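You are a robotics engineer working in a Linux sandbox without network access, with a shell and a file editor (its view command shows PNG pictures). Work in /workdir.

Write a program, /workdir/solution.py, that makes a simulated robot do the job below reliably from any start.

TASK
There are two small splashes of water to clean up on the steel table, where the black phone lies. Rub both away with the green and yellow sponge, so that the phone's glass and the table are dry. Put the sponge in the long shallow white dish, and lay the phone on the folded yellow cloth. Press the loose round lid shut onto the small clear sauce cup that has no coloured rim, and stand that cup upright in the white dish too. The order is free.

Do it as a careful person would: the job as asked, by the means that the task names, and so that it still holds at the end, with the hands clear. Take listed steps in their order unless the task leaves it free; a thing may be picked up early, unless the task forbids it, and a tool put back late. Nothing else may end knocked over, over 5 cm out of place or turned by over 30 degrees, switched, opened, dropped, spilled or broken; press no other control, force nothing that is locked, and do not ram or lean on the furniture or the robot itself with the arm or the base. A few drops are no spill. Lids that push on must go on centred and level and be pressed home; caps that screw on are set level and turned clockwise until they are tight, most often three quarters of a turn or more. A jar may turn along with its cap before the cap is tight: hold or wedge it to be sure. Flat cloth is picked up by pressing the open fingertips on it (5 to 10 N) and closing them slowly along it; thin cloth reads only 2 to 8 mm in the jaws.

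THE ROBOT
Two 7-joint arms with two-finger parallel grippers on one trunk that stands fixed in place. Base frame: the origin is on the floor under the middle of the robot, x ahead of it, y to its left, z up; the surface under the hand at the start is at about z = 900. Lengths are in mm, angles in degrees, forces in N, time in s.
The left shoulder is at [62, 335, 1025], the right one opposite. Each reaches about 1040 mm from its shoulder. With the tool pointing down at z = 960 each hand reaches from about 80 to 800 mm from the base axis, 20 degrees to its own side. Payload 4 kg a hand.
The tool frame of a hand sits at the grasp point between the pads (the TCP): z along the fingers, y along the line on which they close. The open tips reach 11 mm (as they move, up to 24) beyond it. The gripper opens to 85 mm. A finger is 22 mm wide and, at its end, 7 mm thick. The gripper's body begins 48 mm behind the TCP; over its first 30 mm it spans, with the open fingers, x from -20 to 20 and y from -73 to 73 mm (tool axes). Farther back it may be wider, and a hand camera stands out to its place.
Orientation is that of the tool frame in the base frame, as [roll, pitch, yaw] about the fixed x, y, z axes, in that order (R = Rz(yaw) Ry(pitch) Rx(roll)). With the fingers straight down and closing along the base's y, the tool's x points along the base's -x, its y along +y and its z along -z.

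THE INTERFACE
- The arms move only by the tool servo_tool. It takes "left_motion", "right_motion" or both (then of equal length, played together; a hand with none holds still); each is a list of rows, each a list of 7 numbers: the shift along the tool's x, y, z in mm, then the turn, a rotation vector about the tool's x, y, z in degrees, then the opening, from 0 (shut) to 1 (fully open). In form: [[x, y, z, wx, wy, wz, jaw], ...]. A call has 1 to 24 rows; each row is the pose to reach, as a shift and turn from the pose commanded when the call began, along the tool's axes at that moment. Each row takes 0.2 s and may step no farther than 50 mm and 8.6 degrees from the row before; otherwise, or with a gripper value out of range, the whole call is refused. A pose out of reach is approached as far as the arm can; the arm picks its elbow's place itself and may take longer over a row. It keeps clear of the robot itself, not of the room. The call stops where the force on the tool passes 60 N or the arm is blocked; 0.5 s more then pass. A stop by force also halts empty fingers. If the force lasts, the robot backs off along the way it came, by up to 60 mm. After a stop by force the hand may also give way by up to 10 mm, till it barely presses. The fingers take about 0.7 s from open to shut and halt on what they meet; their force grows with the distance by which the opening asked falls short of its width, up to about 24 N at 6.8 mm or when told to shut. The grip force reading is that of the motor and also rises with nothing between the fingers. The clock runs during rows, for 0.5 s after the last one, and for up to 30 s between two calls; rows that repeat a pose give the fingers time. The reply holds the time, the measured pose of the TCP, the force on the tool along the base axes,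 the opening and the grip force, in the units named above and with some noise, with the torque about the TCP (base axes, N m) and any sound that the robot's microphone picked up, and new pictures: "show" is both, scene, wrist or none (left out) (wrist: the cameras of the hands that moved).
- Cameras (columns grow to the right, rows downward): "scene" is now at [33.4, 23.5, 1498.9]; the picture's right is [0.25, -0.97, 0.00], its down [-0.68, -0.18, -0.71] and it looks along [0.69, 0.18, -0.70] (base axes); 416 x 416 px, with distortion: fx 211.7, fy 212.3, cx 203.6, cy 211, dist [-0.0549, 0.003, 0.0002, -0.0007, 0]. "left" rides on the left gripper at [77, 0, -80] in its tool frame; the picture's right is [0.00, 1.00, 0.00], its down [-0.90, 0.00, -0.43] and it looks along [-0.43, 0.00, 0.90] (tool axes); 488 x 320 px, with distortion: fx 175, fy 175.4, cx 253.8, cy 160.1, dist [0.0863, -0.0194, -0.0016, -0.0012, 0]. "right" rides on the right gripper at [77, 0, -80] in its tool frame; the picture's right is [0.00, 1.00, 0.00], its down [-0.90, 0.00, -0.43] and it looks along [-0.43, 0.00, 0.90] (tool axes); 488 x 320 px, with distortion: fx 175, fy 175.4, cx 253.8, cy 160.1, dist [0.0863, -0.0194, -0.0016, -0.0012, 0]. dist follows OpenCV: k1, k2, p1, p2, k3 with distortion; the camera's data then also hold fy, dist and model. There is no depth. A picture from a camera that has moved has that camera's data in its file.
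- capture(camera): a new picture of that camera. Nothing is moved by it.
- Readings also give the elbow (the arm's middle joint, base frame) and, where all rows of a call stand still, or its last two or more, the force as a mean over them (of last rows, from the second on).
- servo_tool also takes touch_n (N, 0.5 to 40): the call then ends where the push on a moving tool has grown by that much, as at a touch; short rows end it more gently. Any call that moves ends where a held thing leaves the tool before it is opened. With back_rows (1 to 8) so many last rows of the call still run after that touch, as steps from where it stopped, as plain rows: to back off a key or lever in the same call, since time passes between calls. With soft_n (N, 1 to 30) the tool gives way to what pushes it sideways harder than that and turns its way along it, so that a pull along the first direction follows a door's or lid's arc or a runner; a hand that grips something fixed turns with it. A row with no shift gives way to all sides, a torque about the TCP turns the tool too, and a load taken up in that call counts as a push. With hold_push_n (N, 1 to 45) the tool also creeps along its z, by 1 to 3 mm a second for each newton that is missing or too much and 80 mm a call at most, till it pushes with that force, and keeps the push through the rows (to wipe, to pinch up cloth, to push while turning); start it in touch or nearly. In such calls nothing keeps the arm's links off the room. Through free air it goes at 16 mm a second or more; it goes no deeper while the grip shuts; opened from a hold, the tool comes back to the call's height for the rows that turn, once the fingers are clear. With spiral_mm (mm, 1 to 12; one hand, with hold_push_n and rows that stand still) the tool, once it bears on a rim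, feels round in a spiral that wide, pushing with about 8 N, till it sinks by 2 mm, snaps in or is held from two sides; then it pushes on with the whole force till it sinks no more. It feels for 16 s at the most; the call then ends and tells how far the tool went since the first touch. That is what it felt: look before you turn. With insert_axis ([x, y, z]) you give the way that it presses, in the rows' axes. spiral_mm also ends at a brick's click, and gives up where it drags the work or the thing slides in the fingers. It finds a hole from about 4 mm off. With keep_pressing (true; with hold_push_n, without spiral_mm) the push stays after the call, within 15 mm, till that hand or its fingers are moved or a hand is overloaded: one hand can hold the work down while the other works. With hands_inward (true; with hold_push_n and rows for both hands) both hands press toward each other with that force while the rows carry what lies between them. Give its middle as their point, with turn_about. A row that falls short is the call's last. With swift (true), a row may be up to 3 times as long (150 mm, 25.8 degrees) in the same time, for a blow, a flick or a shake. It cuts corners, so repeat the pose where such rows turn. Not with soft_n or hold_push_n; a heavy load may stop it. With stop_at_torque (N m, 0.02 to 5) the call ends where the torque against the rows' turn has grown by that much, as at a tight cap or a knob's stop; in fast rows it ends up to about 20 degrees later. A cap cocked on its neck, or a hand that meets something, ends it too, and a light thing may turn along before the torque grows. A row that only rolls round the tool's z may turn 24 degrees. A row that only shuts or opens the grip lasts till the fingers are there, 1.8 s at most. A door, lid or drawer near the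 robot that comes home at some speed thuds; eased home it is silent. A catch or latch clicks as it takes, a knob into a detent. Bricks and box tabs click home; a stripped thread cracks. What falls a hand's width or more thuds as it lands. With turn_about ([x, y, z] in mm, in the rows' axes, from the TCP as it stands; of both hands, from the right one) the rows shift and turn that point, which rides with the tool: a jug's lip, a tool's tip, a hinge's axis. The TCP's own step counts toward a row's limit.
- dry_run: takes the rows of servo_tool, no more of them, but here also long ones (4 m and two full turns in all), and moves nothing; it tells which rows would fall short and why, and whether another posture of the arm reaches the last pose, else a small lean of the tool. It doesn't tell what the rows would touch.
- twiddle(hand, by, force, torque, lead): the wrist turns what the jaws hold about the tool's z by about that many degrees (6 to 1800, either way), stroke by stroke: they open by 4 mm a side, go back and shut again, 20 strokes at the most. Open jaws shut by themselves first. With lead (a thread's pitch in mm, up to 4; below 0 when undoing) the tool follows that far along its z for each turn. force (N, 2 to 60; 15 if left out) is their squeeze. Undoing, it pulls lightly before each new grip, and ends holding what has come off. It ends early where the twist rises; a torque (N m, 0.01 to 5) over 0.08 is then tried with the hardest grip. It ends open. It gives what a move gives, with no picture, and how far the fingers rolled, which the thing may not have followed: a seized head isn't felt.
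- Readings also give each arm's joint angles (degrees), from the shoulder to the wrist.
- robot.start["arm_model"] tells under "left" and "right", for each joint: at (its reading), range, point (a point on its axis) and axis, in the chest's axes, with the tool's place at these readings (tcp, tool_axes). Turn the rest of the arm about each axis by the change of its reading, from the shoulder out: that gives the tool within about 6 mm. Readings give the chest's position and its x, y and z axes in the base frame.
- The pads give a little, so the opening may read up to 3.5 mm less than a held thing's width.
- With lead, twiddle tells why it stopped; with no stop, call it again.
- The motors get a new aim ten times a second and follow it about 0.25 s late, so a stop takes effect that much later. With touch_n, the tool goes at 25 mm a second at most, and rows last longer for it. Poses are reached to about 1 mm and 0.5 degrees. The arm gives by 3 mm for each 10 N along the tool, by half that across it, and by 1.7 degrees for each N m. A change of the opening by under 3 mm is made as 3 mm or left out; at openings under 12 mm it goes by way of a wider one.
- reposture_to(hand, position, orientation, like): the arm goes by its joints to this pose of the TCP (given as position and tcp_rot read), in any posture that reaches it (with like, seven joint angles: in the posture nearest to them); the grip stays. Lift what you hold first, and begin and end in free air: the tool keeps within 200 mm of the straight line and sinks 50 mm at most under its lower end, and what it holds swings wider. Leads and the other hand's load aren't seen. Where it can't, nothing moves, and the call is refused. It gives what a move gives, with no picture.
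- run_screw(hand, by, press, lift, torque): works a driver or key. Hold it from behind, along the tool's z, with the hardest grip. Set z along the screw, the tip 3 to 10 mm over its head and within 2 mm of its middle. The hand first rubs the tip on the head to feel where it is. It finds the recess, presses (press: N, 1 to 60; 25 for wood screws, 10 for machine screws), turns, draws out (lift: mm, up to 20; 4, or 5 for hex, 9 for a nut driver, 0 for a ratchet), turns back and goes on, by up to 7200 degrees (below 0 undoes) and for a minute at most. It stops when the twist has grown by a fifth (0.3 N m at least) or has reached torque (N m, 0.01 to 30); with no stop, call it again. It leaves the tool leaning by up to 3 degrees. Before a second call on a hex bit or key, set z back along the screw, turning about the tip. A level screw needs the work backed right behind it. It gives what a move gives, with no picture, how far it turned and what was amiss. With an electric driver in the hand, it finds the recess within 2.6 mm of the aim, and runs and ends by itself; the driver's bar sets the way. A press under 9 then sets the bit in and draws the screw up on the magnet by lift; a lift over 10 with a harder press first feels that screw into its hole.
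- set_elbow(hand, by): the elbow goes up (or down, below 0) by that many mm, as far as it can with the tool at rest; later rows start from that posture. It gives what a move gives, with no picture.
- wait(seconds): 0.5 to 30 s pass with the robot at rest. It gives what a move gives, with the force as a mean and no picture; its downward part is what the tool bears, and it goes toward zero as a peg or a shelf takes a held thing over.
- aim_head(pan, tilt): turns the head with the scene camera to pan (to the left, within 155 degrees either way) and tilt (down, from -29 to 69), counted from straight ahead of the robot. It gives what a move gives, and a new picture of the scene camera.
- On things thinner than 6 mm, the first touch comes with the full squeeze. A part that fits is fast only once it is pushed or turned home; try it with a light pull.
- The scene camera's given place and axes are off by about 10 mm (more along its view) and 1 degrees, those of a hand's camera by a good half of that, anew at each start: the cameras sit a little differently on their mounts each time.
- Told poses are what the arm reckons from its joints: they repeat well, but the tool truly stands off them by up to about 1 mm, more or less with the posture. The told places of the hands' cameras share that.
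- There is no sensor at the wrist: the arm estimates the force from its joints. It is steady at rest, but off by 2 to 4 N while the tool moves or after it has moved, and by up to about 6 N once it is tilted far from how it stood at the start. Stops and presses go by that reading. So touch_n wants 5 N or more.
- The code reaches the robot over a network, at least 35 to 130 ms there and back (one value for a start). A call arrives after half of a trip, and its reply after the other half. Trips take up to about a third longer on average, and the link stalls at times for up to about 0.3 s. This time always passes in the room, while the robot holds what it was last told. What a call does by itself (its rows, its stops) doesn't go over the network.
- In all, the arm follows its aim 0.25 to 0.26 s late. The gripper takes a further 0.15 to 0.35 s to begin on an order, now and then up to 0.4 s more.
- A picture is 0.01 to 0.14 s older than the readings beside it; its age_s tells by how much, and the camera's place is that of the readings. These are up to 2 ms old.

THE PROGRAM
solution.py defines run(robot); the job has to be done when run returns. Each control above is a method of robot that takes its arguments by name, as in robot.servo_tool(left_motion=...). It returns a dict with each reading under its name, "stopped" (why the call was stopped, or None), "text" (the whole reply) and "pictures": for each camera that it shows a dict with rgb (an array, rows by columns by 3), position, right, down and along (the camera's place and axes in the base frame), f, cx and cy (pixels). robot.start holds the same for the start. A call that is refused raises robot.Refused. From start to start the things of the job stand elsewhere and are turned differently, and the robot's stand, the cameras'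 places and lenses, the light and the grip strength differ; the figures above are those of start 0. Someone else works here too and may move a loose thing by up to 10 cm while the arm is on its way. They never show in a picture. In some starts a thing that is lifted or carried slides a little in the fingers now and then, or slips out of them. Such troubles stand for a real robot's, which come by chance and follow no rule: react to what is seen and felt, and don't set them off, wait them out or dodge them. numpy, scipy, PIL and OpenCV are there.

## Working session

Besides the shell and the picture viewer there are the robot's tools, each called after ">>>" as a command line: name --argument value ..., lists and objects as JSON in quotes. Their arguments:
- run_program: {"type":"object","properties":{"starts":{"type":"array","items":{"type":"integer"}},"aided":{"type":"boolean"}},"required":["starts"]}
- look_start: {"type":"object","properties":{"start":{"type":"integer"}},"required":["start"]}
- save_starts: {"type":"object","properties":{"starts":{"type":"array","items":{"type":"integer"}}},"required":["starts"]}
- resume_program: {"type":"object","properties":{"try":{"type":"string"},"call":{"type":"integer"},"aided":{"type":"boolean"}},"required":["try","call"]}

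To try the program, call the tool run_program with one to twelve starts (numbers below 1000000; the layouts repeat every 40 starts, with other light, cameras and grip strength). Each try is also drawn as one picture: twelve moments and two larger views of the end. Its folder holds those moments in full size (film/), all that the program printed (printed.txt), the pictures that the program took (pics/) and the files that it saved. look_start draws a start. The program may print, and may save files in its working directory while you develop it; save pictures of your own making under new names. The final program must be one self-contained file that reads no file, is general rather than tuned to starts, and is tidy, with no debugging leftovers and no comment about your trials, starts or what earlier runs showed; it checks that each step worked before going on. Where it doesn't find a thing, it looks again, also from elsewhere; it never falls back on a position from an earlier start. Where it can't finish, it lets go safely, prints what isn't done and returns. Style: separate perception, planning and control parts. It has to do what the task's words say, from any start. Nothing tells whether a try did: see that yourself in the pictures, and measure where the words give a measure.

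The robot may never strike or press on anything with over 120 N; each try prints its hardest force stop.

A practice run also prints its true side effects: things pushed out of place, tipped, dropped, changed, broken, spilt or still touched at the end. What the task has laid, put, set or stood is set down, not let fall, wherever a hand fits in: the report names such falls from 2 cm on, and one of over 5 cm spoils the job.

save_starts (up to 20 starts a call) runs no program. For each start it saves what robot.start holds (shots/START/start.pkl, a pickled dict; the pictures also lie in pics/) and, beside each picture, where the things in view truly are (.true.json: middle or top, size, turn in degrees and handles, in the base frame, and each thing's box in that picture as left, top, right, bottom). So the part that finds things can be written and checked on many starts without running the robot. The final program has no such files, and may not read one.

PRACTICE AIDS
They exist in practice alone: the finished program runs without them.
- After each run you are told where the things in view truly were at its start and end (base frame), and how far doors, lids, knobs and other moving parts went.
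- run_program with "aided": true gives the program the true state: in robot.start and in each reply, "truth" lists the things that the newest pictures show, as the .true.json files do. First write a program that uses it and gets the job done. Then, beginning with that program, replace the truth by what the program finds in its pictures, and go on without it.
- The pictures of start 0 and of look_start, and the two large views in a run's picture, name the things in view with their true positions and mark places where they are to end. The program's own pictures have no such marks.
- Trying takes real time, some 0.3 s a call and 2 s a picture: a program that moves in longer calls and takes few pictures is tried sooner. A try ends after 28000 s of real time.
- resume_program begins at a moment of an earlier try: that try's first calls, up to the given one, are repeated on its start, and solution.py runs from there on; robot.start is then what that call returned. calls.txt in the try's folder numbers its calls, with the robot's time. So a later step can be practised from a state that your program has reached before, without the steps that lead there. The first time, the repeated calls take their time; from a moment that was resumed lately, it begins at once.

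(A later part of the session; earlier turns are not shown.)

```bash
cd /workdir; cat src/10_model.py src/30_planning.py
```

```text
"""Dry the phone and the table with the sponge, shut the sauce cup, and put everything away.

The file has five parts: the models of the hand and the things, perception, planning, control and
the job itself.  Lengths are in mm, angles in degrees, forces in N, all in the robot's base frame.
"""
import math
from dataclasses import dataclass, replace
from functools import lru_cache
from itertools import product

import cv2
import numpy as np
from scipy import fft, ndimage
from scipy.optimize import least_squares
from scipy.spatial.transform import Rotation

# ======================================================================================
# Models
# ======================================================================================

TABLE = 900.0
WORK_AREA = (280.0, 980.0, -420.0, 680.0)  # x from, x to, y from, y to
SHOULDERS = {"left": np.array([62.0, 335.0, 1025.0]), "right": np.array([62.0, -335.0, 1025.0])}
WRIST_TO_TCP = 309.5
FULL_OPENING = 85.0
FINGER_WIDTH = 22.0
CAMERA_IN_TOOL = np.array([77.0, 0.0, -80.0])
CAMERA_LEAN = 25.5  # with this lean of the tool the hand camera looks straight down
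UP = np.array([0.0, 0.0, 1.0])


class Trouble(Exception):
    """A step did not go as planned."""


@dataclass(frozen=True)
class Shape:
    """A thing's outline from above (a rounded rectangle or a circle) and how it shows."""
    name: str
    half_length: float
    half_width: float
    corner: float
    height: float       # of the whole thing
    top: float          # height of the outline
    foot: float         # height of the outline where the side wall faces the camera
    tone: str           # the measure of colour in which the inside exceeds the outside
    contrast: float     # by how much it exceeds the picture's median at least
    least_score: float
    flare: float = 0.0  # how far the outline on the camera's side lies outside the rest
    faint: bool = False  # see-through: lighter, darker or just paler than what lies behind it

    @property
    def round(self):
        return self.corner >= self.half_length

    @property
    def period(self):
        """The least turn that leaves the outline as it is."""
        return 90.0 if self.half_length == self.half_width else 180.0

    @property
    def radius(self):
        return math.hypot(self.half_length - self.corner, self.half_width - self.corner) + self.corner

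    @lru_cache(maxsize=None)
    def outline(self, spacing):
        """Points on the outline, and their outward normals."""
        flat = np.array([self.half_length, self.half_width]) - self.corner
        points, normals = [], []
        for quarter in range(4):
            corner = flat * np.sign(direction(90 * quarter + 45))
            steps = max(2, round(self.corner * math.pi / 2 / spacing))
            for angle in 90 * (quarter + (np.arange(steps) + 0.5) / steps):
                normals.append(direction(angle))
                points.append(corner + self.corner * normals[-1])
            side = flat * np.sign(direction(90 * quarter + 135)) - corner
            steps = round(np.linalg.norm(side) / spacing)
            for part in (np.arange(steps) + 0.5) / max(steps, 1):
                normals.append(direction(90 * quarter + 90))
                points.append(corner + part * side + self.corner * normals[-1])
        return np.array(points), np.array(normals)


SPONGE = Shape("sponge", 45.0, 31.0, 7.0, 32.0, 32.0, 32.0, "green", 0.2, 0.50)
PHONE = Shape("phone", 77.5, 36.5, 9.0, 9.0, 8.0, 1.0, "dark", 0.25, 0.50)
DISH = Shape("dish", 130.5, 65.5, 10.0, 25.0, 24.5, 24.5, "warm", 0.02, 0.5)
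CLOTH = Shape("cloth", 83.0, 83.0, 8.0, 20.0, 14.0, 14.0, "yellow", 0.6, 0.55)
LID = Shape("lid", 37.5, 37.5, 37.5, 9.5, 8.0, 1.0, "light", -1.0, 0.47, faint=True)
CUP = Shape("cup", 29.0, 29.0, 29.0, 39.0, 1.5, 38.5, "light", -1.0, 0.38, flare=5.5, faint=True)
CUP_RIM = replace(CUP, half_length=35.0, half_width=35.0, corner=35.0, top=38.5)
SHUT_CUP = Shape("shut cup", 37.5, 37.5, 37.5, 42.5, 41.0, 34.0, "light", -1.0, 0.45, faint=True)
LEANING_LID = Shape("leaning lid", 35.0, 35.0, 35.0, 50.0, 30.0, 30.0, "light", -1.0, 0.33, faint=True)
SPLASH = Shape("splash", 40.0, 40.0, 40.0, 0.0, 0.5, 0.5, "wet", -1.0, 0.35)
DISH_FLOOR = 4.0
DISH_WALL = 9.0
FLOORS = {DISH: DISH_FLOOR, CLOTH: CLOTH.height}  # the things that others are put on
LID_SEAT = 33.0     # height of the lid's lower edge on the shut cup


@dataclass(frozen=True)
class Thing:
    """Where a thing is: its middle, the direction of its length and the level it stands on."""
    shape: Shape
    xy: np.ndarray
    yaw: float = 0.0
    base: float = TABLE
    score: float = 1.0

    @property
    def summit(self):
        return self.base + self.shape.height

    @property
    def margin(self):
        """By how much its score passes what it takes to count as seen."""
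        return self.score - self.shape.least_score

    def distance(self, points):
        """Signed distance of points from the outline, negative inside."""
        shape = self.shape
        local = np.abs((np.asarray(points)[..., :2] - self.xy) @ turn2(self.yaw))
        over = local - [shape.half_length - shape.corner, shape.half_width - shape.corner]
        return (np.linalg.norm(np.maximum(over, 0), axis=-1)
                + np.minimum(over.max(axis=-1), 0) - shape.corner)

    def outline(self, spacing):
        points, normals = self.shape.outline(spacing)
        return self.xy + points @ turn2(self.yaw).T, normals @ turn2(self.yaw).T

    def apart(self, other):
        """How far the outline has moved at most, from this place to another of the same thing."""
        turn = 0.0 if self.shape.round else abs(wrap(self.yaw - other.yaw, self.shape.period))
        return np.linalg.norm(self.xy - other.xy) + math.radians(turn) * self.shape.half_width


@dataclass(frozen=True)
class Pose:
    """A pose of a hand.  The camera's side faces `heading`, and the fingers lean that way too."""
    xyz: np.ndarray
    heading: float
    lean: float

    @property
    def axes(self):
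        ahead, tilt = at_height(direction(self.heading), 0.0), math.radians(self.lean)
        x = ahead * math.cos(tilt) + UP * math.sin(tilt)
        z = ahead * math.sin(tilt) - UP * math.cos(tilt)
        return np.array([x, np.cross(z, x), z]).T

    def shifted(self, shift):
        return replace(self, xyz=self.xyz + shift)

    def backed(self, distance):
        """The pose drawn back along the fingers."""
        return self.shifted(-distance * self.axes[:, 2])

    def toward(self, other, part):
        return Pose(self.xyz + part * (other.xyz - self.xyz),
                    self.heading + part * (other.heading - self.heading),
                    self.lean + part * (other.lean - self.lean))


@dataclass(frozen=True)
class Hold:
    """How a thing sits in a hand that keeps its lean, so that the thing stays level."""
    shape: Shape
    hand: str
    lean: float
    offset: np.ndarray  # of the thing's middle from the TCP, along the heading and to its left
    rise: float         # of the TCP over the thing's base
    turn: float = 0.0   # of the thing's length from the heading
    opening: float = FULL_OPENING  # of the fingers when they are beside it

    def pose(self, thing):
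        """Where the hand is with the thing at this place."""
        heading = thing.yaw - self.turn
        return Pose(at_height(thing.xy - turn2(heading) @ self.offset, thing.base + self.rise),
                    heading, self.lean)

    def thing(self, pose):
        """Where the thing is with the hand at this pose."""
        return Thing(self.shape, pose.xyz[:2] + turn2(pose.heading) @ self.offset,
                     pose.heading + self.turn, pose.xyz[2] - self.rise)


def direction(angle):
    return np.array([math.cos(math.radians(angle)), math.sin(math.radians(angle))])


def bearing(vector):
    return math.degrees(math.atan2(vector[1], vector[0]))


def wrap(angle, period=360.0):
    return (angle + period / 2) % period - period / 2


def turn2(angle):
    """The matrix of a turn in the plane."""
    return np.array([direction(angle), direction(angle + 90)]).T


def at_height(xy, z):
    xy = np.asarray(xy, float)
    return np.concatenate([xy, np.broadcast_to(z, xy.shape[:-1])[..., None]], axis=-1)


def tip_reach(opening):
    """How far the fingertips reach beyond the TCP; they swing on links as they close."""
    link = 57.15
    return 24.2 - link + math.sqrt(link ** 2 - (opening / 2 - 5) ** 2)


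# ======================================================================================
# Planning
# ======================================================================================

REACH = (300.0, 715.0)  # of the wrist from the shoulder
MOST_TWIST = 150.0      # of the heading from the arm's own direction
LEANS = (12.0, 20.0, 26.0, 31.0, 36.0, 41.0)
LIFT = 35.0             # things are carried at least this high
HOVER = 70.0            # a hand looks at what it will take from this far back
HOOK = 40.0             # the opening of fingers that pull a thing along
HOOK_GAP = 16.0         # they come down this far behind it
STROKE = 40.0           # the sponge goes this far from the middle of a splash
NEVER = 1000.0


@dataclass(frozen=True)
class Grip:
    """How the fingers take a thing of some shape."""
    width: float    # the opening with the thing between the pads
    squeeze: float  # the opening asked for
    tips: float     # height of the fingertips over the thing's base
    level: float    # height at which the pads bear on it


GRIPS = {SPONGE: Grip(47.0, 44.0, 11.0, 22.0), PHONE: Grip(74.0, 60.0, 1.0, 4.5),
         LID: Grip(78.0, 70.0, 1.0, 4.5), SHUT_CUP: Grip(78.0, 73.0, 20.0, 38.0)}


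def fingertip(opening, lean):
    """The lowest edge of the fingers from the TCP: how far along the heading and how far down."""
    tip, (cos, sin) = tip_reach(opening), direction(lean)
    return tip * sin - FINGER_WIDTH / 2 * cos, tip * cos + FINGER_WIDTH / 2 * sin


def central_hold(shape, hand, lean):
    """The hold with the thing's middle in the middle of what the leaning pads touch of it."""
    grip, (cos, sin) = GRIPS[shape], direction(lean)
    ahead, down = fingertip(grip.width, lean)
    over = grip.level - grip.tips
    rear = -over * sin / cos
    front = min(over * cos / sin, rear + FINGER_WIDTH / cos)
    return Hold(shape, hand, lean, np.array([ahead + (rear + front) / 2, 0.0]), grip.tips + down)


def fingertips_on(thing, hand, pose):
    """The pose, turned like another, that has the shut fingertips on the middle of a thing."""
    ahead, down = fingertip(0.0, pose.lean)
    touch = Hold(thing.shape, hand, pose.lean, np.array([ahead, 0.0]), down + thing.shape.height)
    return touch.pose(replace(thing, yaw=pose.heading))


def arm_direction(hand, xy):
    return bearing(xy[:2] - SHOULDERS[hand][:2])


def untwisted(hand, pose):
    """The same pose, with its heading counted the way that the wrist can turn."""
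    along = arm_direction(hand, pose.xyz)
    return replace(pose, heading=along + wrap(pose.heading - along))


def wrist(hand, pose):
    """The place of the wrist, from the shoulder."""
    return pose.backed(WRIST_TO_TCP).xyz - SHOULDERS[hand]


def within_reach(hand, pose):
    """The pose, drawn toward the shoulder on its level as far as the arm needs."""
    arm = wrist(hand, pose)
    out, most = np.linalg.norm(arm[:2]), math.sqrt(REACH[1] ** 2 - arm[2] ** 2)
    return pose.shifted(at_height(arm[:2] * min(0.0, most / out - 1), 0.0))


def hand_points(pose, opening=FULL_OPENING):
    """Points on the lower parts of the hand."""
    tip, half = tip_reach(opening), opening / 2
    finger = [(x, side * y, z) for side in (-1, 1) for x in (-11, 0, 11)
              for y, z in ((half, tip), (half + 7, tip), (half + 10, tip - 18), (half + 20, tip - 38))]
    body = [(x, y, z) for x, z in ((-20, -48), (20, -48), (-40, -90)) for y in range(-72, 73, 24)]
    return pose.xyz + np.array(finger + body) @ pose.axes.T


def wrist_points(pose):
    """Points on the underside of the hand's rear and of the wrist."""
    return pose.xyz + np.array([(*(-55 * direction(angle)), -back) for angle in (-70, 0, 70)
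                                for back in range(130, 300, 40)]) @ pose.axes.T


def gap(obstacle, points):
    """The least distance of points from a thing, negative inside it."""
    side = obstacle.distance(points) - obstacle.shape.flare
    if obstacle.shape is DISH:
        side = abs(side + DISH_WALL / 2) - DISH_WALL / 2
    over = points[:, 2] - obstacle.summit
    return np.where((side > 0) & (over > 0), np.hypot(side, over), np.maximum(side, over)).min()


def reach_cost(hand, pose, spare=0.0):
    """How far a pose stretches and twists the arm; NEVER if it is out of reach."""
    stretch = np.linalg.norm(wrist(hand, pose))
    twist = abs(wrap(pose.heading - arm_direction(hand, pose.xyz)))
    if not REACH[0] < stretch < REACH[1] - spare or twist > MOST_TWIST:
        return NEVER
    return max(0.0, stretch + spare - 670) / 30 + (twist / 80) ** 2


def hand_cost(scene, hold, thing, spare=0.0):
    """How awkward it is to have the hand on a thing at this place; NEVER if it can't be."""
    pose = hold.pose(thing)
    cost = reach_cost(hold.hand, pose.shifted(LIFT * UP), spare)
    if cost >= NEVER or scene.table.headroom(wrist_points(pose.backed(HOVER / 2))).min() < 0:
        return NEVER
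    points = hand_points(pose, hold.opening)
    obstacles = [other for other in scene.solids(thing.shape) if other.summit > thing.base + 8]
    room = min([gap(other, points) for other in obstacles] + [20.0])
    clutter = scene.table.clutter(points).min()
    return cost + max(0.0, 12 - room) / 3 + max(0.0, 20 - clutter) / 10 if room > 1 else NEVER


@dataclass(frozen=True)
class Goal:
    """Places of which a held thing should reach one, each with its drawback."""
    places: list
    spare: float = 0.0  # reach to keep in hand there

    def best(self, scene, hold):
        """The cost of the best place for this hold, and the place; None for it if none will do."""
        best = NEVER, None
        for drawback, place in sorted(self.places, key=lambda entry: entry[0]):
            if drawback >= best[0]:
                break
            cost = drawback + hand_cost(scene, hold, place, self.spare)
            if cost < best[0]:
                best = cost, place
        return best


def turned(thing, step=15):
    return [replace(thing, yaw=thing.yaw + turn) for turn in range(0, 360, step)]


def gaps_around(scene, thing):
    """The gap between a thing at this place and each of the others around it, by their shapes."""
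    points = at_height(thing.outline(8.0)[0], thing.base + 1)
    return {other.shape: gap(other, points) for other in scene.solids(thing.shape)
            if other.summit > thing.base + 1}


def body_room(scene, thing, but=()):
    """The least gap around a thing at this place."""
    return min([room for shape, room in gaps_around(scene, thing).items() if shape not in but] + [100.0])


def props(scene, thing):
    """The shapes of the things that a thing lies partly on."""
    return [shape for shape, room in gaps_around(scene, thing).items() if room < -4]


def onto_cup(scene):
    cup = scene[CUP]
    return Goal([(0.0, place) for place in turned(Thing(LID, cup.xy, 0.0, cup.base + LID_SEAT))])


def into_dish(scene, shape):
    """The cup goes to the end away from the water, which leaves the nearer end for the sponge."""
    dish, places = scene[DISH], []
    away = np.sign(direction(dish.yaw) @ (dish.xy - scene[PHONE].xy))
    for along in (-70, -58, -40, -20, 20, 40, 58, 70):
        middle = Thing(shape, dish.xy + along * direction(dish.yaw), dish.yaw, dish.base + DISH_FLOOR)
        for place in turned(middle):
            room = body_room(scene, place)
            drawback = max(0.0, 14 - room) / 3
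            if shape is SHUT_CUP:
                drawback += 0.5 * (along * away < 0) + max(0.0, 58 - abs(along)) / 4
            if room > 4:
                places.append((drawback, place))
    return Goal(places)


def onto_cloth(scene):
    cloth = scene[CLOTH]
    shifts = [np.zeros(2)] + [15 * direction(angle) for angle in range(0, 360, 60)]
    return Goal([(np.linalg.norm(shift) / 8, place) for shift in shifts for place in
                 turned(Thing(PHONE, cloth.xy + shift, cloth.yaw, cloth.summit))])


def onto_water(scene, surface):
    sponge = Thing(SPONGE, surface.xy, 0.0, surface.summit)
    return Goal([(max(0.0, STROKE - body_room(scene, place)) / 20, place) for place in turned(sponge)],
                spare=STROKE - 10)


def onto_table(scene, thing, blocked=()):
    """Free spots, best those near the thing that both hands reach with ease."""
    spots = Grid(WORK_AREA, 30.0).xy.reshape(-1, 2)
    others = [other for other in scene.things.values() if other.shape is not thing.shape] + list(blocked)
    room = np.min([other.distance(spots) - 30 for other in others] + [scene.table.room(spots)], axis=0)
    farthest = np.maximum(*(np.linalg.norm(spots - at[:2], axis=1) for at in SHOULDERS.values()))
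    drawbacks = (np.maximum(0, farthest - 650) / 30 + np.linalg.norm(spots - thing.xy, axis=1) / 200
                 + np.maximum(0, thing.shape.radius + 20 - room) / 4)
    return Goal([(drawbacks[index], place) for index in np.argsort(drawbacks)[:15]
                 for place in turned(Thing(thing.shape, spots[index]), 30)])


def plan_pick(scene, thing, goals, bumps=()):
    """The cost of the pick that serves the goals best, and its hold and pose (None if there is none).

    It keeps away from the headings at which the fingers have bumped into something.
    """
    ways = Goal([(sum(5 * direction(way.yaw - heading)[0] ** 2 for heading in bumps), way)
                 for way in turned(thing, 15 if thing.shape.round else 180)])
    best = NEVER, None
    for hand in SHOULDERS:
        for lean in LEANS:
            hold = central_hold(thing.shape, hand, lean)
            cost, way = ways.best(scene, hold)
            if way is not None:
                cost += ((lean - 24) / 12) ** 2
                for rank, goal in enumerate(goals, 1):
                    cost += min(goal.best(scene, hold)[0], 100 / rank)
                if cost < best[0]:
                    best = cost, (hold, untwisted(hand, hold.pose(way)))
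    return best


def plan_hook(scene, thing, heading, depth):
    """The cost of hooking the fingers behind the edge so far ahead of a thing's middle; hand and pose.

    Where that edge lies on another thing, the fingers pass just over that one.
    """
    edge = thing.xy + depth * direction(heading)
    level = max([thing.base] + [scene[shape].summit for shape in props(scene, thing)
                                if scene[shape].distance(edge) < 0])
    way, best = replace(thing, yaw=heading, base=level), (NEVER, None, None)
    for hand in SHOULDERS:
        for lean in LEANS:
            ahead, down = fingertip(HOOK, lean)
            offset = np.array([ahead - depth - HOOK_GAP, 0.0])
            hook = Hold(thing.shape, hand, lean, offset, down + 2.5, opening=HOOK)
            cost = hand_cost(scene, hook, way) + abs(lean - 20) / 20
            if cost < best[0]:
                best = cost, hand, untwisted(hand, hook.pose(way))
    return best


def plan_pull(scene, thing, goals):
    """For a thing that can't be taken where it lies: a hand, its hooking pose and the pull; or None."""
    best, shape, under = (NEVER, None), thing.shape, props(scene, thing)
    for turn in range(0, 360, 30 if shape.round else 90):
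        heading, depth = thing.yaw + turn, shape.half_width if turn % 180 else shape.half_length
        cost, hand, pose = plan_hook(scene, thing, heading, depth)
        if hand is None or any(direction(heading) @ (scene[other].xy - thing.xy) < 0 for other in under):
            continue
        for distance in (60.0, 90.0, 120.0, 160.0):
            pull = -distance * direction(heading)
            *passing, end = [replace(thing, xy=thing.xy + part * pull) for part in (0.3, 0.6, 1.0)]
            room = min(10.0, body_room(scene, end), *(body_room(scene, at, under) for at in passing))
            if room > -4 and scene.table.room(end.xy) > shape.half_width + 5:
                total = cost + plan_pick(scene, end, goals)[0] + abs(distance - 100) / 50 - room / 5
                if total < best[0]:
                    best = total, (hand, pose, pull)
    return best[1]


def carry_level(scene, thing, place):
    """How high a thing's base has to pass on the straight way to a place."""
    way = np.linspace(thing.xy, place.xy, 30)
    tops = [other.summit for other in scene.solids(thing.shape)
            if other.distance(way).min() < max(thing.shape.radius, 55) + 20]
    return max([TABLE + LIFT] + [top + (16 if thing.shape is SPONGE else 10) for top in tops])


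def plan_lookouts(scene, hold, view, target, place):
    """Places for a held thing, over the table and near its goal, that bring a target into view."""
    here = hold.thing(Pose(view.tcp, place.yaw - hold.turn, hold.lean))
    shifts = [far * direction(angle) for far in (60, 90, 130, 170) for angle in range(0, 360, 30)]
    options = []
    for shift, turn in product([np.zeros(2)] + shifts, (0, -40, 40, -80, 80)):
        spot = Thing(place.shape, place.xy + shift, place.yaw + turn)
        pose = hold.pose(replace(spot, base=carry_level(scene, here, spot)))
        if reach_cost(hold.hand, pose) < NEVER:
            detour = np.linalg.norm(spot.xy - here.xy) + 2 * np.linalg.norm(shift) + 4 * abs(turn)
            risk = (max(0.0, hold.shape.radius + 10 - scene.table.room(spot.xy))
                    + np.clip(8 - body_room(scene, spot), 0, 14))
            share = view.share_seen(target, pose)
            options.append((detour / 1200 + risk / 40 - share + 3 * max(0.0, 0.5 - share), spot))
    chosen = []
    for _, spot in sorted(options, key=lambda entry: entry[0]):
        if all(np.linalg.norm(spot.xy - other.xy) > 55 for other in chosen):
            chosen.append(spot)
    return chosen[:3]


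def camera_over(hand, xy, height, heading):
    """The pose that has the hand camera over a spot, or leaning out toward it if that is far."""
    for lean in (CAMERA_LEAN, 32.0, 40.0):
        pose = Pose(at_height(xy, TABLE + height), heading, lean)
        pose = pose.shifted(-pose.axes @ CAMERA_IN_TOOL)
        if np.linalg.norm(wrist(hand, pose)) < REACH[1]:
            break
    return untwisted(hand, within_reach(hand, pose))


def plan_views(scene, thing):
    """A hand and its poses for close looks at a thing, from above and then from either side."""
    hand = min(SHOULDERS, key=lambda hand: np.linalg.norm(SHOULDERS[hand][:2] - thing.xy))
    along, height = arm_direction(hand, thing.xy), 150 + 0.7 * thing.shape.radius + thing.base - TABLE
    poses = []
    for aside in (0.0, 55.0, -55.0):
        spot = thing.xy - 15 * direction(along) + aside * direction(along + 90)
        pose = camera_over(hand, spot, height + abs(aside) / 2, along - aside / 3)
        too_low = max(0.0, 10 - scene.table.headroom(hand_points(pose)).min())
        poses.append(within_reach(hand, pose.shifted(too_low * UP)))
    return hand, poses


def plan_survey(hand, number):
    """Poses that together show the table, each time from elsewhere.

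    Their headings differ, to reveal the camera's mount.
    """
    shift = 35 * (number > 1) * direction(100 * number)
    spots = {"right": ((450, -170, -10), (640, -190, -25), (700, -30, 30), (560, 20, 75), (420, 0, 25)),
             "left": ((430, 380, 10), (600, 330, 30), (690, 120, -25), (540, 60, -75), (400, 170, -20))}
    return [camera_over(hand, shift + (x, y), 330.0, heading) for x, y, heading in spots[hand]]


def parking(hand):
    return Pose(np.array([340.0, 1.45 * SHOULDERS[hand][1], 1200.0]), 0.0, 0.0)


def plan_travel(hand, start, end):
    """Waypoints for an empty hand: over the clutter, unless the way is short."""
    short = np.linalg.norm((end.xyz - start.xyz)[:2]) < 130 and abs(end.heading - start.heading) < 45
    level = max(start.xyz[2], end.xyz[2], TABLE if short else TABLE + 150)
    raised = [within_reach(hand, pose.shifted((level - pose.xyz[2]) * UP)) for pose in (start, end)]
    return raised + [end]
```

```bash
cd /workdir; cat src/40_control.py
```

```text
# ======================================================================================
# Control
# ======================================================================================

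class Arm:
    """One arm with its gripper and camera."""

    def __init__(self, robot, hand):
        self.robot, self.hand = robot, hand
        roll = robot.start[f"{hand}_joint angles"][6] * (1 if hand == "right" else -1)
        self.pose = Pose(np.zeros(3), arm_direction(hand, robot.start[f"{hand}_position"]) + roll, 0.0)
        self.asked = FULL_OPENING
        self.snapped = self.lost_hold = False
        self._read(robot.start)

    def _read(self, reply):
        self.tool = Rotation.from_euler("xyz", reply[f"{self.hand}_tcp_rot"], degrees=True).as_matrix()
        heading = self.pose.heading + wrap(bearing(self.tool[:, 1]) + 90 - self.pose.heading)
        lean = bearing((-self.tool[2, 2], self.tool[:2, 2] @ direction(heading)))
        self.pose = Pose(np.array(reply[f"{self.hand}_position"], float), heading, lean)
        self.force = np.array(reply[f"{self.hand}_force"], float)
        self.opening = reply[f"{self.hand}_opening"]
        self.snapped |= "snap" in reply["text"] or "click" in reply["text"]
        self.lost_hold |= "left the tool" in reply["text"]

    @property
    def gripping(self):
        """Whether something keeps the fingers apart."""
        return self.opening > self.asked + 1.0

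    def _send(self, steps, **options):
        """Run rows of (shift in the base frame, turn in the tool's); why they stopped, or None."""
        rows = [[*map(float, shift @ self.tool), *map(float, turn), self.asked / FULL_OPENING]
                for shift, turn in steps]
        reply = self.robot.servo_tool(**{f"{self.hand}_motion": rows}, **options)
        self._read(reply)
        return reply["stopped"]

    def _follow(self, waypoints, step, **options):
        """Go along straight lines through the waypoints; why the arm stopped, or None."""
        poses, last, turn_step = [], self.pose, min(7.0, 2 + step / 6)
        for pose in waypoints:
            turn = abs(pose.heading - last.heading) + abs(pose.lean - last.lean)
            count = math.ceil(max(np.linalg.norm(pose.xyz - last.xyz) / step, turn / turn_step))
            poses += [last.toward(pose, (index + 1) / count) for index in range(count)]
            last = pose
        for first in range(0, len(poses), 22):
            stopped = self._send([(pose.xyz - self.pose.xyz,
                                   Rotation.from_matrix(self.tool.T @ pose.axes).as_rotvec(degrees=True))
                                  for pose in poses[first:first + 22]], **options)
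            if stopped:
                return stopped
        return None

    def move(self, *waypoints, step=38.0):
        """Go through free air, by at most `step` in each row."""
        stopped = self._follow(waypoints, step)
        if stopped or np.linalg.norm(self.pose.xyz - waypoints[-1].xyz) > 15:
            raise Trouble(f"the {self.hand} arm did not arrive ({stopped or 'out of reach'})")

    def feel(self, pose, force, step=2.0):
        """Go slowly toward a pose; whether something was touched on the way."""
        return self._stopped_by_touch(self._follow([pose], step, touch_n=force))

    def touch_down(self, pose, spare):
        """Feel down to a pose and up to `spare` below it; whether something was touched."""
        return (self.feel(pose.shifted(10 * UP), 6.0, step=5.0)
                or self.feel(pose.shifted(-spare * UP), 5.0, step=1.2))

    def nudge(self, shifts):
        """Shift the aim of a hand that is in touch with something."""
        self._stopped_by_touch(self._send([(shift, np.zeros(3)) for shift in shifts]))

    def press(self, force, depth):
        """Push down till the force is reached, the hand has sunk by `depth` or something snaps."""
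        lowest = self.pose.xyz[2] - depth
        for _ in range(15):
            if self.snapped or self.force[2] > force or self.pose.xyz[2] < lowest:
                break
            self.nudge([-0.8 * UP, -1.6 * UP, -2.4 * UP])

    def ease_off(self):
        """Take the push off what the hand presses on; the arm is about as stiff as 1 N a mm."""
        self.nudge([part * max(0.0, self.force[2] - 3.0) * UP for part in (0.25, 0.5, 0.75, 1.0)])

    def _stopped_by_touch(self, stopped):
        if stopped and "as much as was asked" not in stopped:
            raise Trouble(f"the {self.hand} arm {stopped}")
        return bool(stopped)

    def grip(self, opening):
        """Move the fingers, and give them time to come to rest."""
        self.asked, self.lost_hold = opening, False
        self._send([(np.zeros(3), np.zeros(3))] * 7)

    def look(self, mount):
        picture = self.robot.capture(camera=self.hand)["pictures"][self.hand]
        return View(self.hand, picture, self.pose.xyz, self.tool, self.opening, mount)
```

```bash
cd /workdir; cat src/50_task.py
```

```text
# ======================================================================================
# The job
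# ======================================================================================

STILL = {CUP: 2.0, DISH: 8.0, PHONE: 4.0, CLOTH: 18.0}  # two looks at a thing at rest agree so well
SEATED = 3.5        # a lid this near its place has the cup's rim inside its skirt
WIPES = 3           # a surface is rubbed at most so often
ROUNDS = 30


class Hands:
    """The skills that the job is made of.  One arm works while the other stands aside."""

    def __init__(self, robot):
        self.arms = {hand: Arm(robot, hand) for hand in SHOULDERS}
        self.scene = Scene()
        self.arm = self.arms["left"]  # the one at work
        self.hold = self.view = None  # what it holds, and what it saw last
        self.surveys = 0
        self.blocked = []  # places where something unknown was in the way
        self.bumps = {shape: [] for shape in GRIPS}  # headings at which the fingers met something

    def park(self, arm):
        arm.move(*plan_travel(arm.hand, arm.pose, parking(arm.hand)))

    def travel(self, hand, pose):
        """Bring an empty hand to a pose, after the other has made room."""
        if self.arm.hand != hand:
            self.park(self.arm)
        self.arm = self.arms[hand]
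        self.arm.move(*plan_travel(hand, self.arm.pose, pose))

    def look(self):
        """A view from the working hand, which also shows how a held thing sits in it."""
        self.view = self.arm.look(self.scene.mounts[self.arm.hand])
        if self.hold is not None:
            hold = see_hold(self.view, self.hold, self.arm.pose)
            if not self.still_holds() or (hold is None and self.hold.shape is SPONGE):
                raise Trouble(f"the {self.hold.shape.name} has slipped out")
            self.hold = hold or self.hold
        return self.view

    def views_from(self, hand, poses):
        views = []
        for pose in poses:
            self.travel(hand, pose)
            views.append(self.look())
        return views

    def survey_views(self):
        self.surveys += 1
        self.blocked.clear()
        return [view for hand in ("left", "right")
                for view in self.views_from(hand, plan_survey(hand, self.surveys))]

    def close_views(self, thing):
        return self.views_from(*plan_views(self.scene, thing))

    def inspect(self, shape):
        """Look closely at a thing, from up to three sides; whether it was found."""
        hand, poses = plan_views(self.scene, self.scene[shape])
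        return any(self.scene.update(self.views_from(hand, [pose]), shape) for pose in poses)

    def find_again(self, shape):
        """A thing's present place, as seen from here or else from over its last one."""
        if not (self.scene.update([self.look()], shape) or self.inspect(shape)):
            raise Trouble(f"the {shape.name} is not where it was")
        return self.scene[shape]

    def stays(self, shape, tolerance):
        """Look from here; whether a thing shows where it was last seen."""
        before = self.scene[shape]
        return self.scene.update([self.look()], shape) and self.scene[shape].apart(before) < tolerance

    def held(self):
        return self.hold.thing(self.arm.pose)

    def pick(self, shape, goals):
        """Take a thing with the hand and the lean that suit its goals, and lift it."""
        hold, pose = self.line_up(shape, goals)
        arm, grip, thing = self.arm, GRIPS[shape], self.scene[shape]
        self.reach_down(pose, shape)
        # From so near the sponge's outline is out of sight; it is checked once it is lifted.
        if shape is not SPONGE and self.scene.update([self.look()], shape):
            if self.scene[shape].apart(thing) > 10:
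                raise Trouble(f"the {shape.name} is no longer between the fingers")
        arm.grip(grip.squeeze)
        if abs(arm.opening - grip.width) > 4:
            raise Trouble(f"the fingers closed to {arm.opening} mm on the {shape.name}")
        self.hold, self.bumps[shape] = hold, []
        del self.scene.things[shape]
        self.lift(carry_level(self.scene, thing, thing))
        self.look()
        return thing

    def line_up(self, shape, goals):
        """Bring a hand over a thing until two looks from there confirm the planned hold."""
        for attempt in range(6):
            thing = self.scene[shape]
            _, plan = plan_pick(self.scene, thing, goals, self.bumps[shape])
            tilted = attempt < 2 and props(self.scene, thing)
            if (plan is None or tilted) and self.pull_free(shape, goals):
                continue
            if plan is None:
                break
            hold, pose = plan
            self.travel(hold.hand, pose.backed(HOVER))
            seen = self.find_again(shape)
            if seen.apart(thing) < 8 and self.arm.hand == hold.hand:
                turn = 0.0 if shape.round else wrap(seen.yaw - pose.heading, 180)
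                pose = hold.pose(replace(seen, yaw=pose.heading + turn))
                self.arm.move(pose.backed(HOVER - 25))
                if self.stays(shape, 4.0):
                    return hold, pose
        raise Trouble(f"no hand gets a hold on the {shape.name}")

    def reach_down(self, pose, shape):
        """Feel the way down beside a thing."""
        if self.arm.feel(pose.backed(8), 8.0, step=5.0) or self.arm.feel(pose, 8.0):
            self.bumps[shape].append(pose.heading)
            raise Trouble(f"the fingers met something on their way to the {shape.name}")

    def pull_free(self, shape, goals):
        """Slide a thing into reach, or off what it lies partly on; whether there was a way to."""
        thing = self.scene[shape]
        plan = plan_pull(self.scene, thing, goals)
        if plan is None:
            return False
        hand, pose, pull = plan
        self.travel(hand, pose.backed(HOVER + 20))
        arm, heading = self.arm, at_height(direction(pose.heading), 0.0)
        if not self.scene.has_moved([self.look()], shape):
            arm.grip(HOOK)
            arm.move(pose.backed(HOVER - 25))
            self.reach_down(pose, shape)
            end = pose.shifted(at_height(pull, 0.0) - HOOK_GAP * heading)
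            arm.move(end, step=10.0)
            arm.move(end.shifted(8 * heading), end.shifted(HOVER * UP), step=15.0)
            arm.grip(FULL_OPENING)
            self.scene.things[shape] = replace(thing, xy=thing.xy + pull)
        self.inspect(shape)
        return True

    def lift(self, level):
        rise = level - self.held().base
        if rise > 3:
            pose = replace(self.arm.pose, lean=self.hold.lean).shifted(rise * UP)
            self.arm.move(within_reach(self.hold.hand, pose), step=10.0)

    def carry(self, place):
        """Bring the held thing over a place, as low as the things on the way allow."""
        level = max(carry_level(self.scene, self.held(), place), place.base + 12)
        self.lift(level)
        over = untwisted(self.hold.hand, self.hold.pose(replace(place, base=level)))
        self.arm.move(over.shifted(max(0.0, self.held().base - level) * UP), over, step=24.0)

    def lookouts(self, target, place):
        """Carry the held thing to spots near a place that bring a target into view, and look."""
        for spot in plan_lookouts(self.scene, self.hold, self.view, target, place):
            self.carry(spot)
            yield self.look()

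    def bring(self, target, make_goal):
        """Carry the held thing over the best place that a target offers; None if out of reach."""
        place, settled = make_goal().best(self.scene, self.hold)[1], False
        for _ in range(8):
            if place is None:
                return None
            before = self.scene[target]
            if settled:
                self.carry(place)
                if not self.scene.has_moved([self.look()], target):
                    self.carry(place)
                    return place
            if not any(self.scene.update([view], target) for view in self.lookouts(before, place)):
                break
            settled = self.scene[target].apart(before) < STILL[target]
            place = make_goal().best(self.scene, self.hold)[1]
        raise Trouble(f"the {target.name} is not where it was")

    def lower(self, place, spare):
        """Lower the held thing on to a place; how far over it the touch came."""
        pose = untwisted(self.hold.hand, self.hold.pose(place))
        if not self.arm.touch_down(pose, spare):
            raise Trouble(f"the {place.shape.name} met nothing to rest on")
        return self.held().base - place.base

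    def release(self):
        """Open the hand and draw it back."""
        thing = self.held()
        self.arm.grip(FULL_OPENING)
        self.hold = None
        self.scene.things[thing.shape] = replace(thing, base=self.scene.level(thing.shape, thing.xy))
        self.arm.move(self.arm.pose.backed(HOVER), step=12.0)

    def set_down(self, place):
        """Lower the held thing till it rests, let go of it and see where it stands."""
        if self.lower(place, 12.0) > 12:
            self.blocked.append(place)
            raise Trouble(f"the {place.shape.name} came to rest too high")
        self.release()
        self.find_again(place.shape)

    def set_aside(self):
        """Put the held thing on a free spot of the table, where either hand can take it."""
        place = onto_table(self.scene, self.held(), self.blocked).best(self.scene, self.hold)[1]
        if place is None:
            raise Trouble(f"there is no free spot for the {self.hold.shape.name}")
        self.carry(place)
        self.set_down(place)

    def deliver(self, target, make_goal):
        """Set the held thing down on its target, or aside for the other hand if that is too far."""
        place = self.bring(target, make_goal)
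        if place is None:
            self.set_aside()
        else:
            self.set_down(place)

    def still_holds(self):
        """Whether the hand has its thing yet; the soft sponge can't be told by the opening."""
        return (self.hold is not None and not self.arm.lost_hold
                and (self.arm.gripping or self.hold.shape is SPONGE))

    def let_go(self):
        """Free the working hand after trouble, without letting anything fall."""
        arm = self.arm
        for _ in range(3):
            if self.still_holds():
                succeeds(self.set_aside, arm.robot)
        if self.still_holds() and arm.force[2] < 3:
            arm.feel(arm.pose.shifted((TABLE - arm.pose.xyz[2]) * UP), 5.0)
        self.hold = None
        if arm.asked < FULL_OPENING:
            arm.grip(FULL_OPENING)
        if arm.pose.xyz[2] < TABLE + HOVER:
            arm.move(arm.pose.backed(HOVER), step=12.0)


class Job(Hands):
    """The steps of the job, each chosen from what the scene shows to be still undone."""

    def __init__(self, robot):
        super().__init__(robot)
        self.wet = [PHONE, SPLASH]
        self.wipes = dict.fromkeys(self.wet, 0)
        self.lid_fast = self.checked = False

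    def undone(self):
        """What is still to do, in words, with the step that does it."""
        scene = self.scene
        steps = [("the lid is not on the cup", self.shut_cup, SHUT_CUP not in scene.things),
                 ("the cup is not in the dish", self.stow_cup, not scene.rests_on(SHUT_CUP, DISH)),
                 ("the water is not wiped up", self.wipe_up, bool(self.wet)),
                 ("the sponge is not in the dish", self.wipe_up, not scene.rests_on(SPONGE, DISH)),
                 ("the phone is not on the cloth", self.stow_phone, not scene.rests_on(PHONE, CLOTH)),
                 ("the result is not checked", self.check, not self.checked)]
        return [(words, step) for words, step, to_do in steps if to_do]

    def begin(self):
        for arm in self.arms.values():
            arm.move(replace(arm.pose, xyz=at_height(arm.pose.xyz[:2], 1200.0)), parking(arm.hand))
        self.take_stock()

    def take_stock(self):
        """Free the hand, survey the table and check the faint things from close by."""
        self.let_go()
        scene, views = self.scene, self.survey_views()
        if SPLASH in scene.things:
            scene.later_survey(views, self.lid_fast)
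        else:
            scene.first_survey(views)
        if SHUT_CUP in scene.things:
            self.confirm(views, SHUT_CUP)
        elif CUP not in props(scene, scene[LID]):
            self.confirm(views, LID)
            self.confirm(views, CUP)
        if SPLASH not in scene.things:
            self.confirm_splash(views)
        self.checked = False

    def confirm(self, views, shape):
        """Inspect a thing, and try the next likeliest places if it isn't there."""
        refuted = []
        for _ in range(4):
            if self.inspect(shape):
                return
            refuted.append(self.scene[shape])
            self.scene.things[shape] = self.scene.match(views, shape, refuted=refuted)
        del self.scene.things[shape]
        if props(self.scene, refuted[0]):  # a tilted thing does not show its outline well
            self.scene.things[shape] = refuted[0]

    def confirm_splash(self, views):
        """Look closely at the likeliest places of the water on the table, till it is found."""
        scene, refuted = self.scene, []
        for _ in range(4):
            splash = find_splash(views, scene.solids() + refuted, scene.table)
            close = self.close_views(splash)
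            seen = find_splash(close, scene.solids(), scene.table, near=splash.xy)
            if seen.margin > 0:
                scene.things[SPLASH] = seen
                scene.table.add([seen])
                return
            refuted.append(splash)
        raise Trouble("the splash on the table was not found")

    def shut_cup(self):
        self.lid_fast = False
        self.pick(LID, [onto_cup(self.scene)])
        self.fit_lid()

    def fit_lid(self):
        """Set the held lid on the cup, work it over the rim if need be, and press it home."""
        place = self.bring(CUP, lambda: onto_cup(self.scene))
        if place is None:
            self.set_aside()
            return
        arm = self.arm
        arm.snapped = False
        if self.lower(place, 5.0) > 12:
            raise Trouble("the lid met something over the cup")
        circles = [at_height(2.5 * direction(angle), 0.0) for angle in range(0, 721, 45)]
        for force in (6.0, 10.0, 14.0):
            if not arm.snapped and self.held().base > place.base + SEATED:
                arm.press(force, 6.0)
                arm.nudge(circles + [np.zeros(3)])
        seated = self.held().base < place.base + SEATED
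        if seated:
            arm.press(20.0, 5.0)
        arm.ease_off()
        if not (seated or arm.snapped):
            raise Trouble("the lid did not sit down level on the cup")
        self.hold = replace(self.hold, shape=SHUT_CUP, rise=self.hold.rise + LID_SEAT)
        del self.scene.things[CUP]
        self.release()
        if not arm.snapped:
            self.press_lid()
        self.lid_fast = arm.snapped

    def press_lid(self):
        """Press on the middle of the lid with the shut fingertips."""
        arm, cup = self.arm, self.find_again(SHUT_CUP)
        pose = fingertips_on(cup, arm.hand, arm.pose)
        self.travel(arm.hand, pose.shifted(40 * UP))
        arm.grip(0.0)
        if arm.touch_down(pose, 10.0):
            arm.press(25.0, 8.0)
            arm.ease_off()
        arm.move(pose.shifted(50 * UP), step=12.0)
        arm.grip(FULL_OPENING)

    def stow_cup(self):
        """Take the cup by its lid, which also tries whether that is fast, and stand it in the dish."""
        cup = replace(self.pick(SHUT_CUP, [into_dish(self.scene, SHUT_CUP)]), shape=CUP)
        if not self.lid_fast:
            view = next(self.lookouts(cup, self.held()))
            if match_near([view], cup, 30.0, 2.0).margin > 0.1:
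                self.scene.things[CUP] = cup
                self.hold = replace(self.hold, shape=LID, rise=self.hold.rise - GRIPS[SHUT_CUP].tips)
                self.set_aside()
                return
            self.lid_fast = True
        self.deliver(DISH, lambda: into_dish(self.scene, SHUT_CUP))

    def wipe_up(self):
        """Rub what is wet and within this hand's reach, then put the sponge down."""
        scene = self.scene
        splashes = [onto_water(scene, scene[shape]) for shape in self.wet]
        self.pick(SPONGE, splashes + [into_dish(scene, SPONGE)])
        for shape in list(self.wet):
            if self.rub_phone() if shape is PHONE else self.rub_table():
                self.wet.remove(shape)
                self.wipes[shape] += 1
        if self.wet:
            self.set_aside()
        else:
            self.deliver(DISH, lambda: into_dish(scene, SPONGE))

    def rub(self, place, ease, along, across):
        """Press the sponge on a place, ease off by so much, and rub round in an ellipse."""
        self.lower(place, 12.0)
        self.arm.nudge([ease * UP])
        angles = np.arange(1, 25) * 30.0
        sizes = np.minimum(1, np.minimum(angles, angles[::-1] - 30) / 120)
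        for _ in range(2):
            self.arm.nudge([at_height(size * direction(angle) @ [along, across], 0.0)
                            for angle, size in zip(angles, sizes)])
        self.lift(carry_level(self.scene, place, place))
        self.look()

    def rub_table(self):
        """Rub the splash in its middle and then all round; whether it was within reach."""
        for along, across in ((20, 20), (25, STROKE), (STROKE, 12)):
            place = onto_water(self.scene, self.scene[SPLASH]).best(self.scene, self.hold)[1]
            if place is None:
                return False
            self.carry(place)
            self.rub(place, 0.0, along * direction(place.yaw), across * direction(place.yaw + 90))
        return True

    def rub_phone(self):
        """Rub the glass, so lightly that the phone stays put; whether it was within reach."""
        for _ in range(2):
            place = self.bring(PHONE, lambda: onto_water(self.scene, self.scene[PHONE]))
            if place is None:
                return False
            yaw = self.scene[PHONE].yaw
            self.rub(place, 4.0, 32 * direction(yaw), 10 * direction(yaw + 90))
        return True

    def check_dry(self, shape):
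        """Look at a rubbed surface from three sides, and note it as wet if water still shows."""
        views = self.close_views(self.scene[shape])
        if shape is PHONE and not self.scene.update(views, PHONE):
            raise Trouble("the phone is not where it was")
        if wetness(views, self.scene[shape], self.scene.solids()) > 1:
            if self.wipes[shape] < WIPES:
                self.wet.append(shape)
            else:
                print(f"Not done: the {shape.name} still looks wet after rubbing.")

    def stow_phone(self):
        """Lay the phone on the cloth, once it and the table are seen to be dry."""
        for shape in (SPLASH, PHONE):
            self.check_dry(shape)
        if not self.wet:
            self.pick(PHONE, [onto_cloth(self.scene)])
            self.deliver(CLOTH, lambda: onto_cloth(self.scene))

    def check(self):
        """See once more where everything lies."""
        for shape in (CLOTH, PHONE, DISH, SHUT_CUP, SPONGE):
            self.find_again(shape)
        self.checked = True

    def finish(self):
        if self.hold is not None or self.arm.asked < FULL_OPENING:
            self.let_go()
        self.park(self.arm)


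def succeeds(step, robot):
    """Try a step.  A fit to pictures that show nothing of use ends in a ValueError."""
    try:
        step()
    except (Trouble, robot.Refused, ValueError) as trouble:
        print(f"Trouble: {trouble}.")
        return False
    return True


def run(robot):
    """Do the first step that is still undone, and take stock anew after any trouble."""
    job = Job(robot)
    going_well = succeeds(job.begin, robot)
    for _ in range(ROUNDS):
        if going_well and not job.undone():
            break
        going_well = succeeds(job.undone()[0][1] if going_well else job.take_stock, robot)
    succeeds(job.finish, robot)
    for words, _ in job.undone():
        print(f"Not done: {words}.")
```

```bash
cd /workdir; ls runs/031_start1059 runs/031_start1059/pics | head -30; wc -l runs/031_start1059/calls.txt; cut -c1-200 runs/031_start1059/calls.txt | sed -n 150,290p
```

```text
runs/031_start1059:
calls.txt
film
film.png
pics
printed.txt
solution.py

runs/031_start1059/pics:
000_left.json
000_left.png
000_right.json
000_right.png
000_scene.json
000_scene.png
008_left.json
008_left.png
011_left.json
011_left.png
013_left.json
013_left.png
016_left.json
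016_left.png
018_left.json
018_left.png
022_right.json
022_right.png
024_right.json
024_right.png
027_right.json
923 runs/031_start1059/calls.txt
150 291.3 s servo_tool
151 293.1 s servo_tool
152 293.2 s capture
153 297.1 s servo_tool
154 297.2 s capture
155 298.6 s servo_tool
156 298.7 s capture
157 301.3 s servo_tool
158 301.4 s capture
159 304.3 s servo_tool
160 304.4 s capture
161 305.8 s servo_tool
162 305.9 s capture
163 308.1 s servo_tool
164 308.2 s capture
165 309.9 s servo_tool
166 310.0 s capture
167 311.0 s servo_tool
168 311.2 s capture
169 313.6 s servo_tool
170 315.0 s servo_tool
171 315.1 s capture
172 317.6 s servo_tool
173 319.0 s servo_tool
174 319.2 s capture
175 322.8 s servo_tool
176 324.9 s servo_tool
177 326.7 s servo_tool
178 329.6 s servo_tool
179 332.4 s servo_tool
180 334.2 s servo_tool
181 334.3 s capture
182 338.8 s servo_tool
183 341.0 s servo_tool
184 341.1 s capture
185 343.8 s servo_tool
186 343.9 s capture
187 346.3 s servo_tool
188 346.4 s capture
189 349.6 s servo_tool
190 349.7 s capture
191 352.6 s servo_tool
192 352.7 s capture
193 355.5 s servo_tool
194 358.3 s servo_tool
195 358.4 s capture
196 360.4 s servo_tool
197 360.5 s capture
198 363.1 s servo_tool
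199 363.2 s capture
200 365.4 s servo_tool
201 365.5 s capture
202 368.1 s servo_tool
203 368.3 s capture
204 377.1 s servo_tool
205 380.1 s servo_tool
206 380.3 s capture
207 383.4 s servo_tool
208 387.6 s servo_tool
209 387.7 s capture
210 389.5 s servo_tool
211 389.6 s capture
212 392.5 s servo_tool
213 392.6 s capture
214 395.7 s servo_tool
215 395.8 s capture
216 397.3 s servo_tool
217 397.4 s capture
218 399.6 s servo_tool
219 399.8 s capture
220 401.7 s servo_tool
221 401.8 s capture
222 402.8 s servo_tool
223 402.9 s capture
224 405.2 s servo_tool
225 406.6 s servo_tool
226 406.8 s capture
227 409.6 s servo_tool
228 411.0 s servo_tool
229 411.1 s capture
230 413.7 s servo_tool
231 413.8 s capture
232 414.8 s servo_tool
233 417.0 s servo_tool
234 418.6 s servo_tool
235 421.6 s servo_tool
236 424.0 s servo_tool
237 426.0 s servo_tool
238 426.1 s capture
239 430.4 s servo_tool
240 432.8 s servo_tool
241 432.9 s capture
242 436.7 s servo_tool
243 436.8 s capture
244 439.2 s servo_tool
245 439.4 s capture
246 441.9 s servo_tool
247 442.0 s capture
248 444.4 s servo_tool
249 444.5 s capture
250 448.3 s servo_tool
251 451.3 s servo_tool
252 451.4 s capture
253 453.6 s servo_tool
254 453.7 s capture
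255 456.2 s servo_tool
256 456.3 s capture
257 458.5 s servo_tool
258 458.6 s capture
259 461.2 s servo_tool
260 461.3 s capture
261 470.6 s servo_tool
262 473.6 s servo_tool
263 473.8 s capture
264 477.1 s servo_tool
265 480.8 s servo_tool
266 480.9 s capture
267 482.7 s servo_tool
268 482.8 s capture
269 485.6 s servo_tool
270 485.7 s capture
271 488.5 s servo_tool
272 488.6 s capture
273 490.1 s servo_tool
274 490.2 s capture
275 492.5 s servo_tool
276 492.6 s capture
277 494.3 s servo_tool
278 494.4 s capture
279 495.5 s servo_tool
280 495.6 s capture
281 498.0 s servo_tool
282 499.4 s servo_tool
283 499.5 s capture
284 502.1 s servo_tool
285 503.5 s servo_tool
286 503.6 s capture
287 506.5 s servo_tool
288 506.6 s capture
289 507.6 s servo_tool
290 509.7 s servo_tool
```

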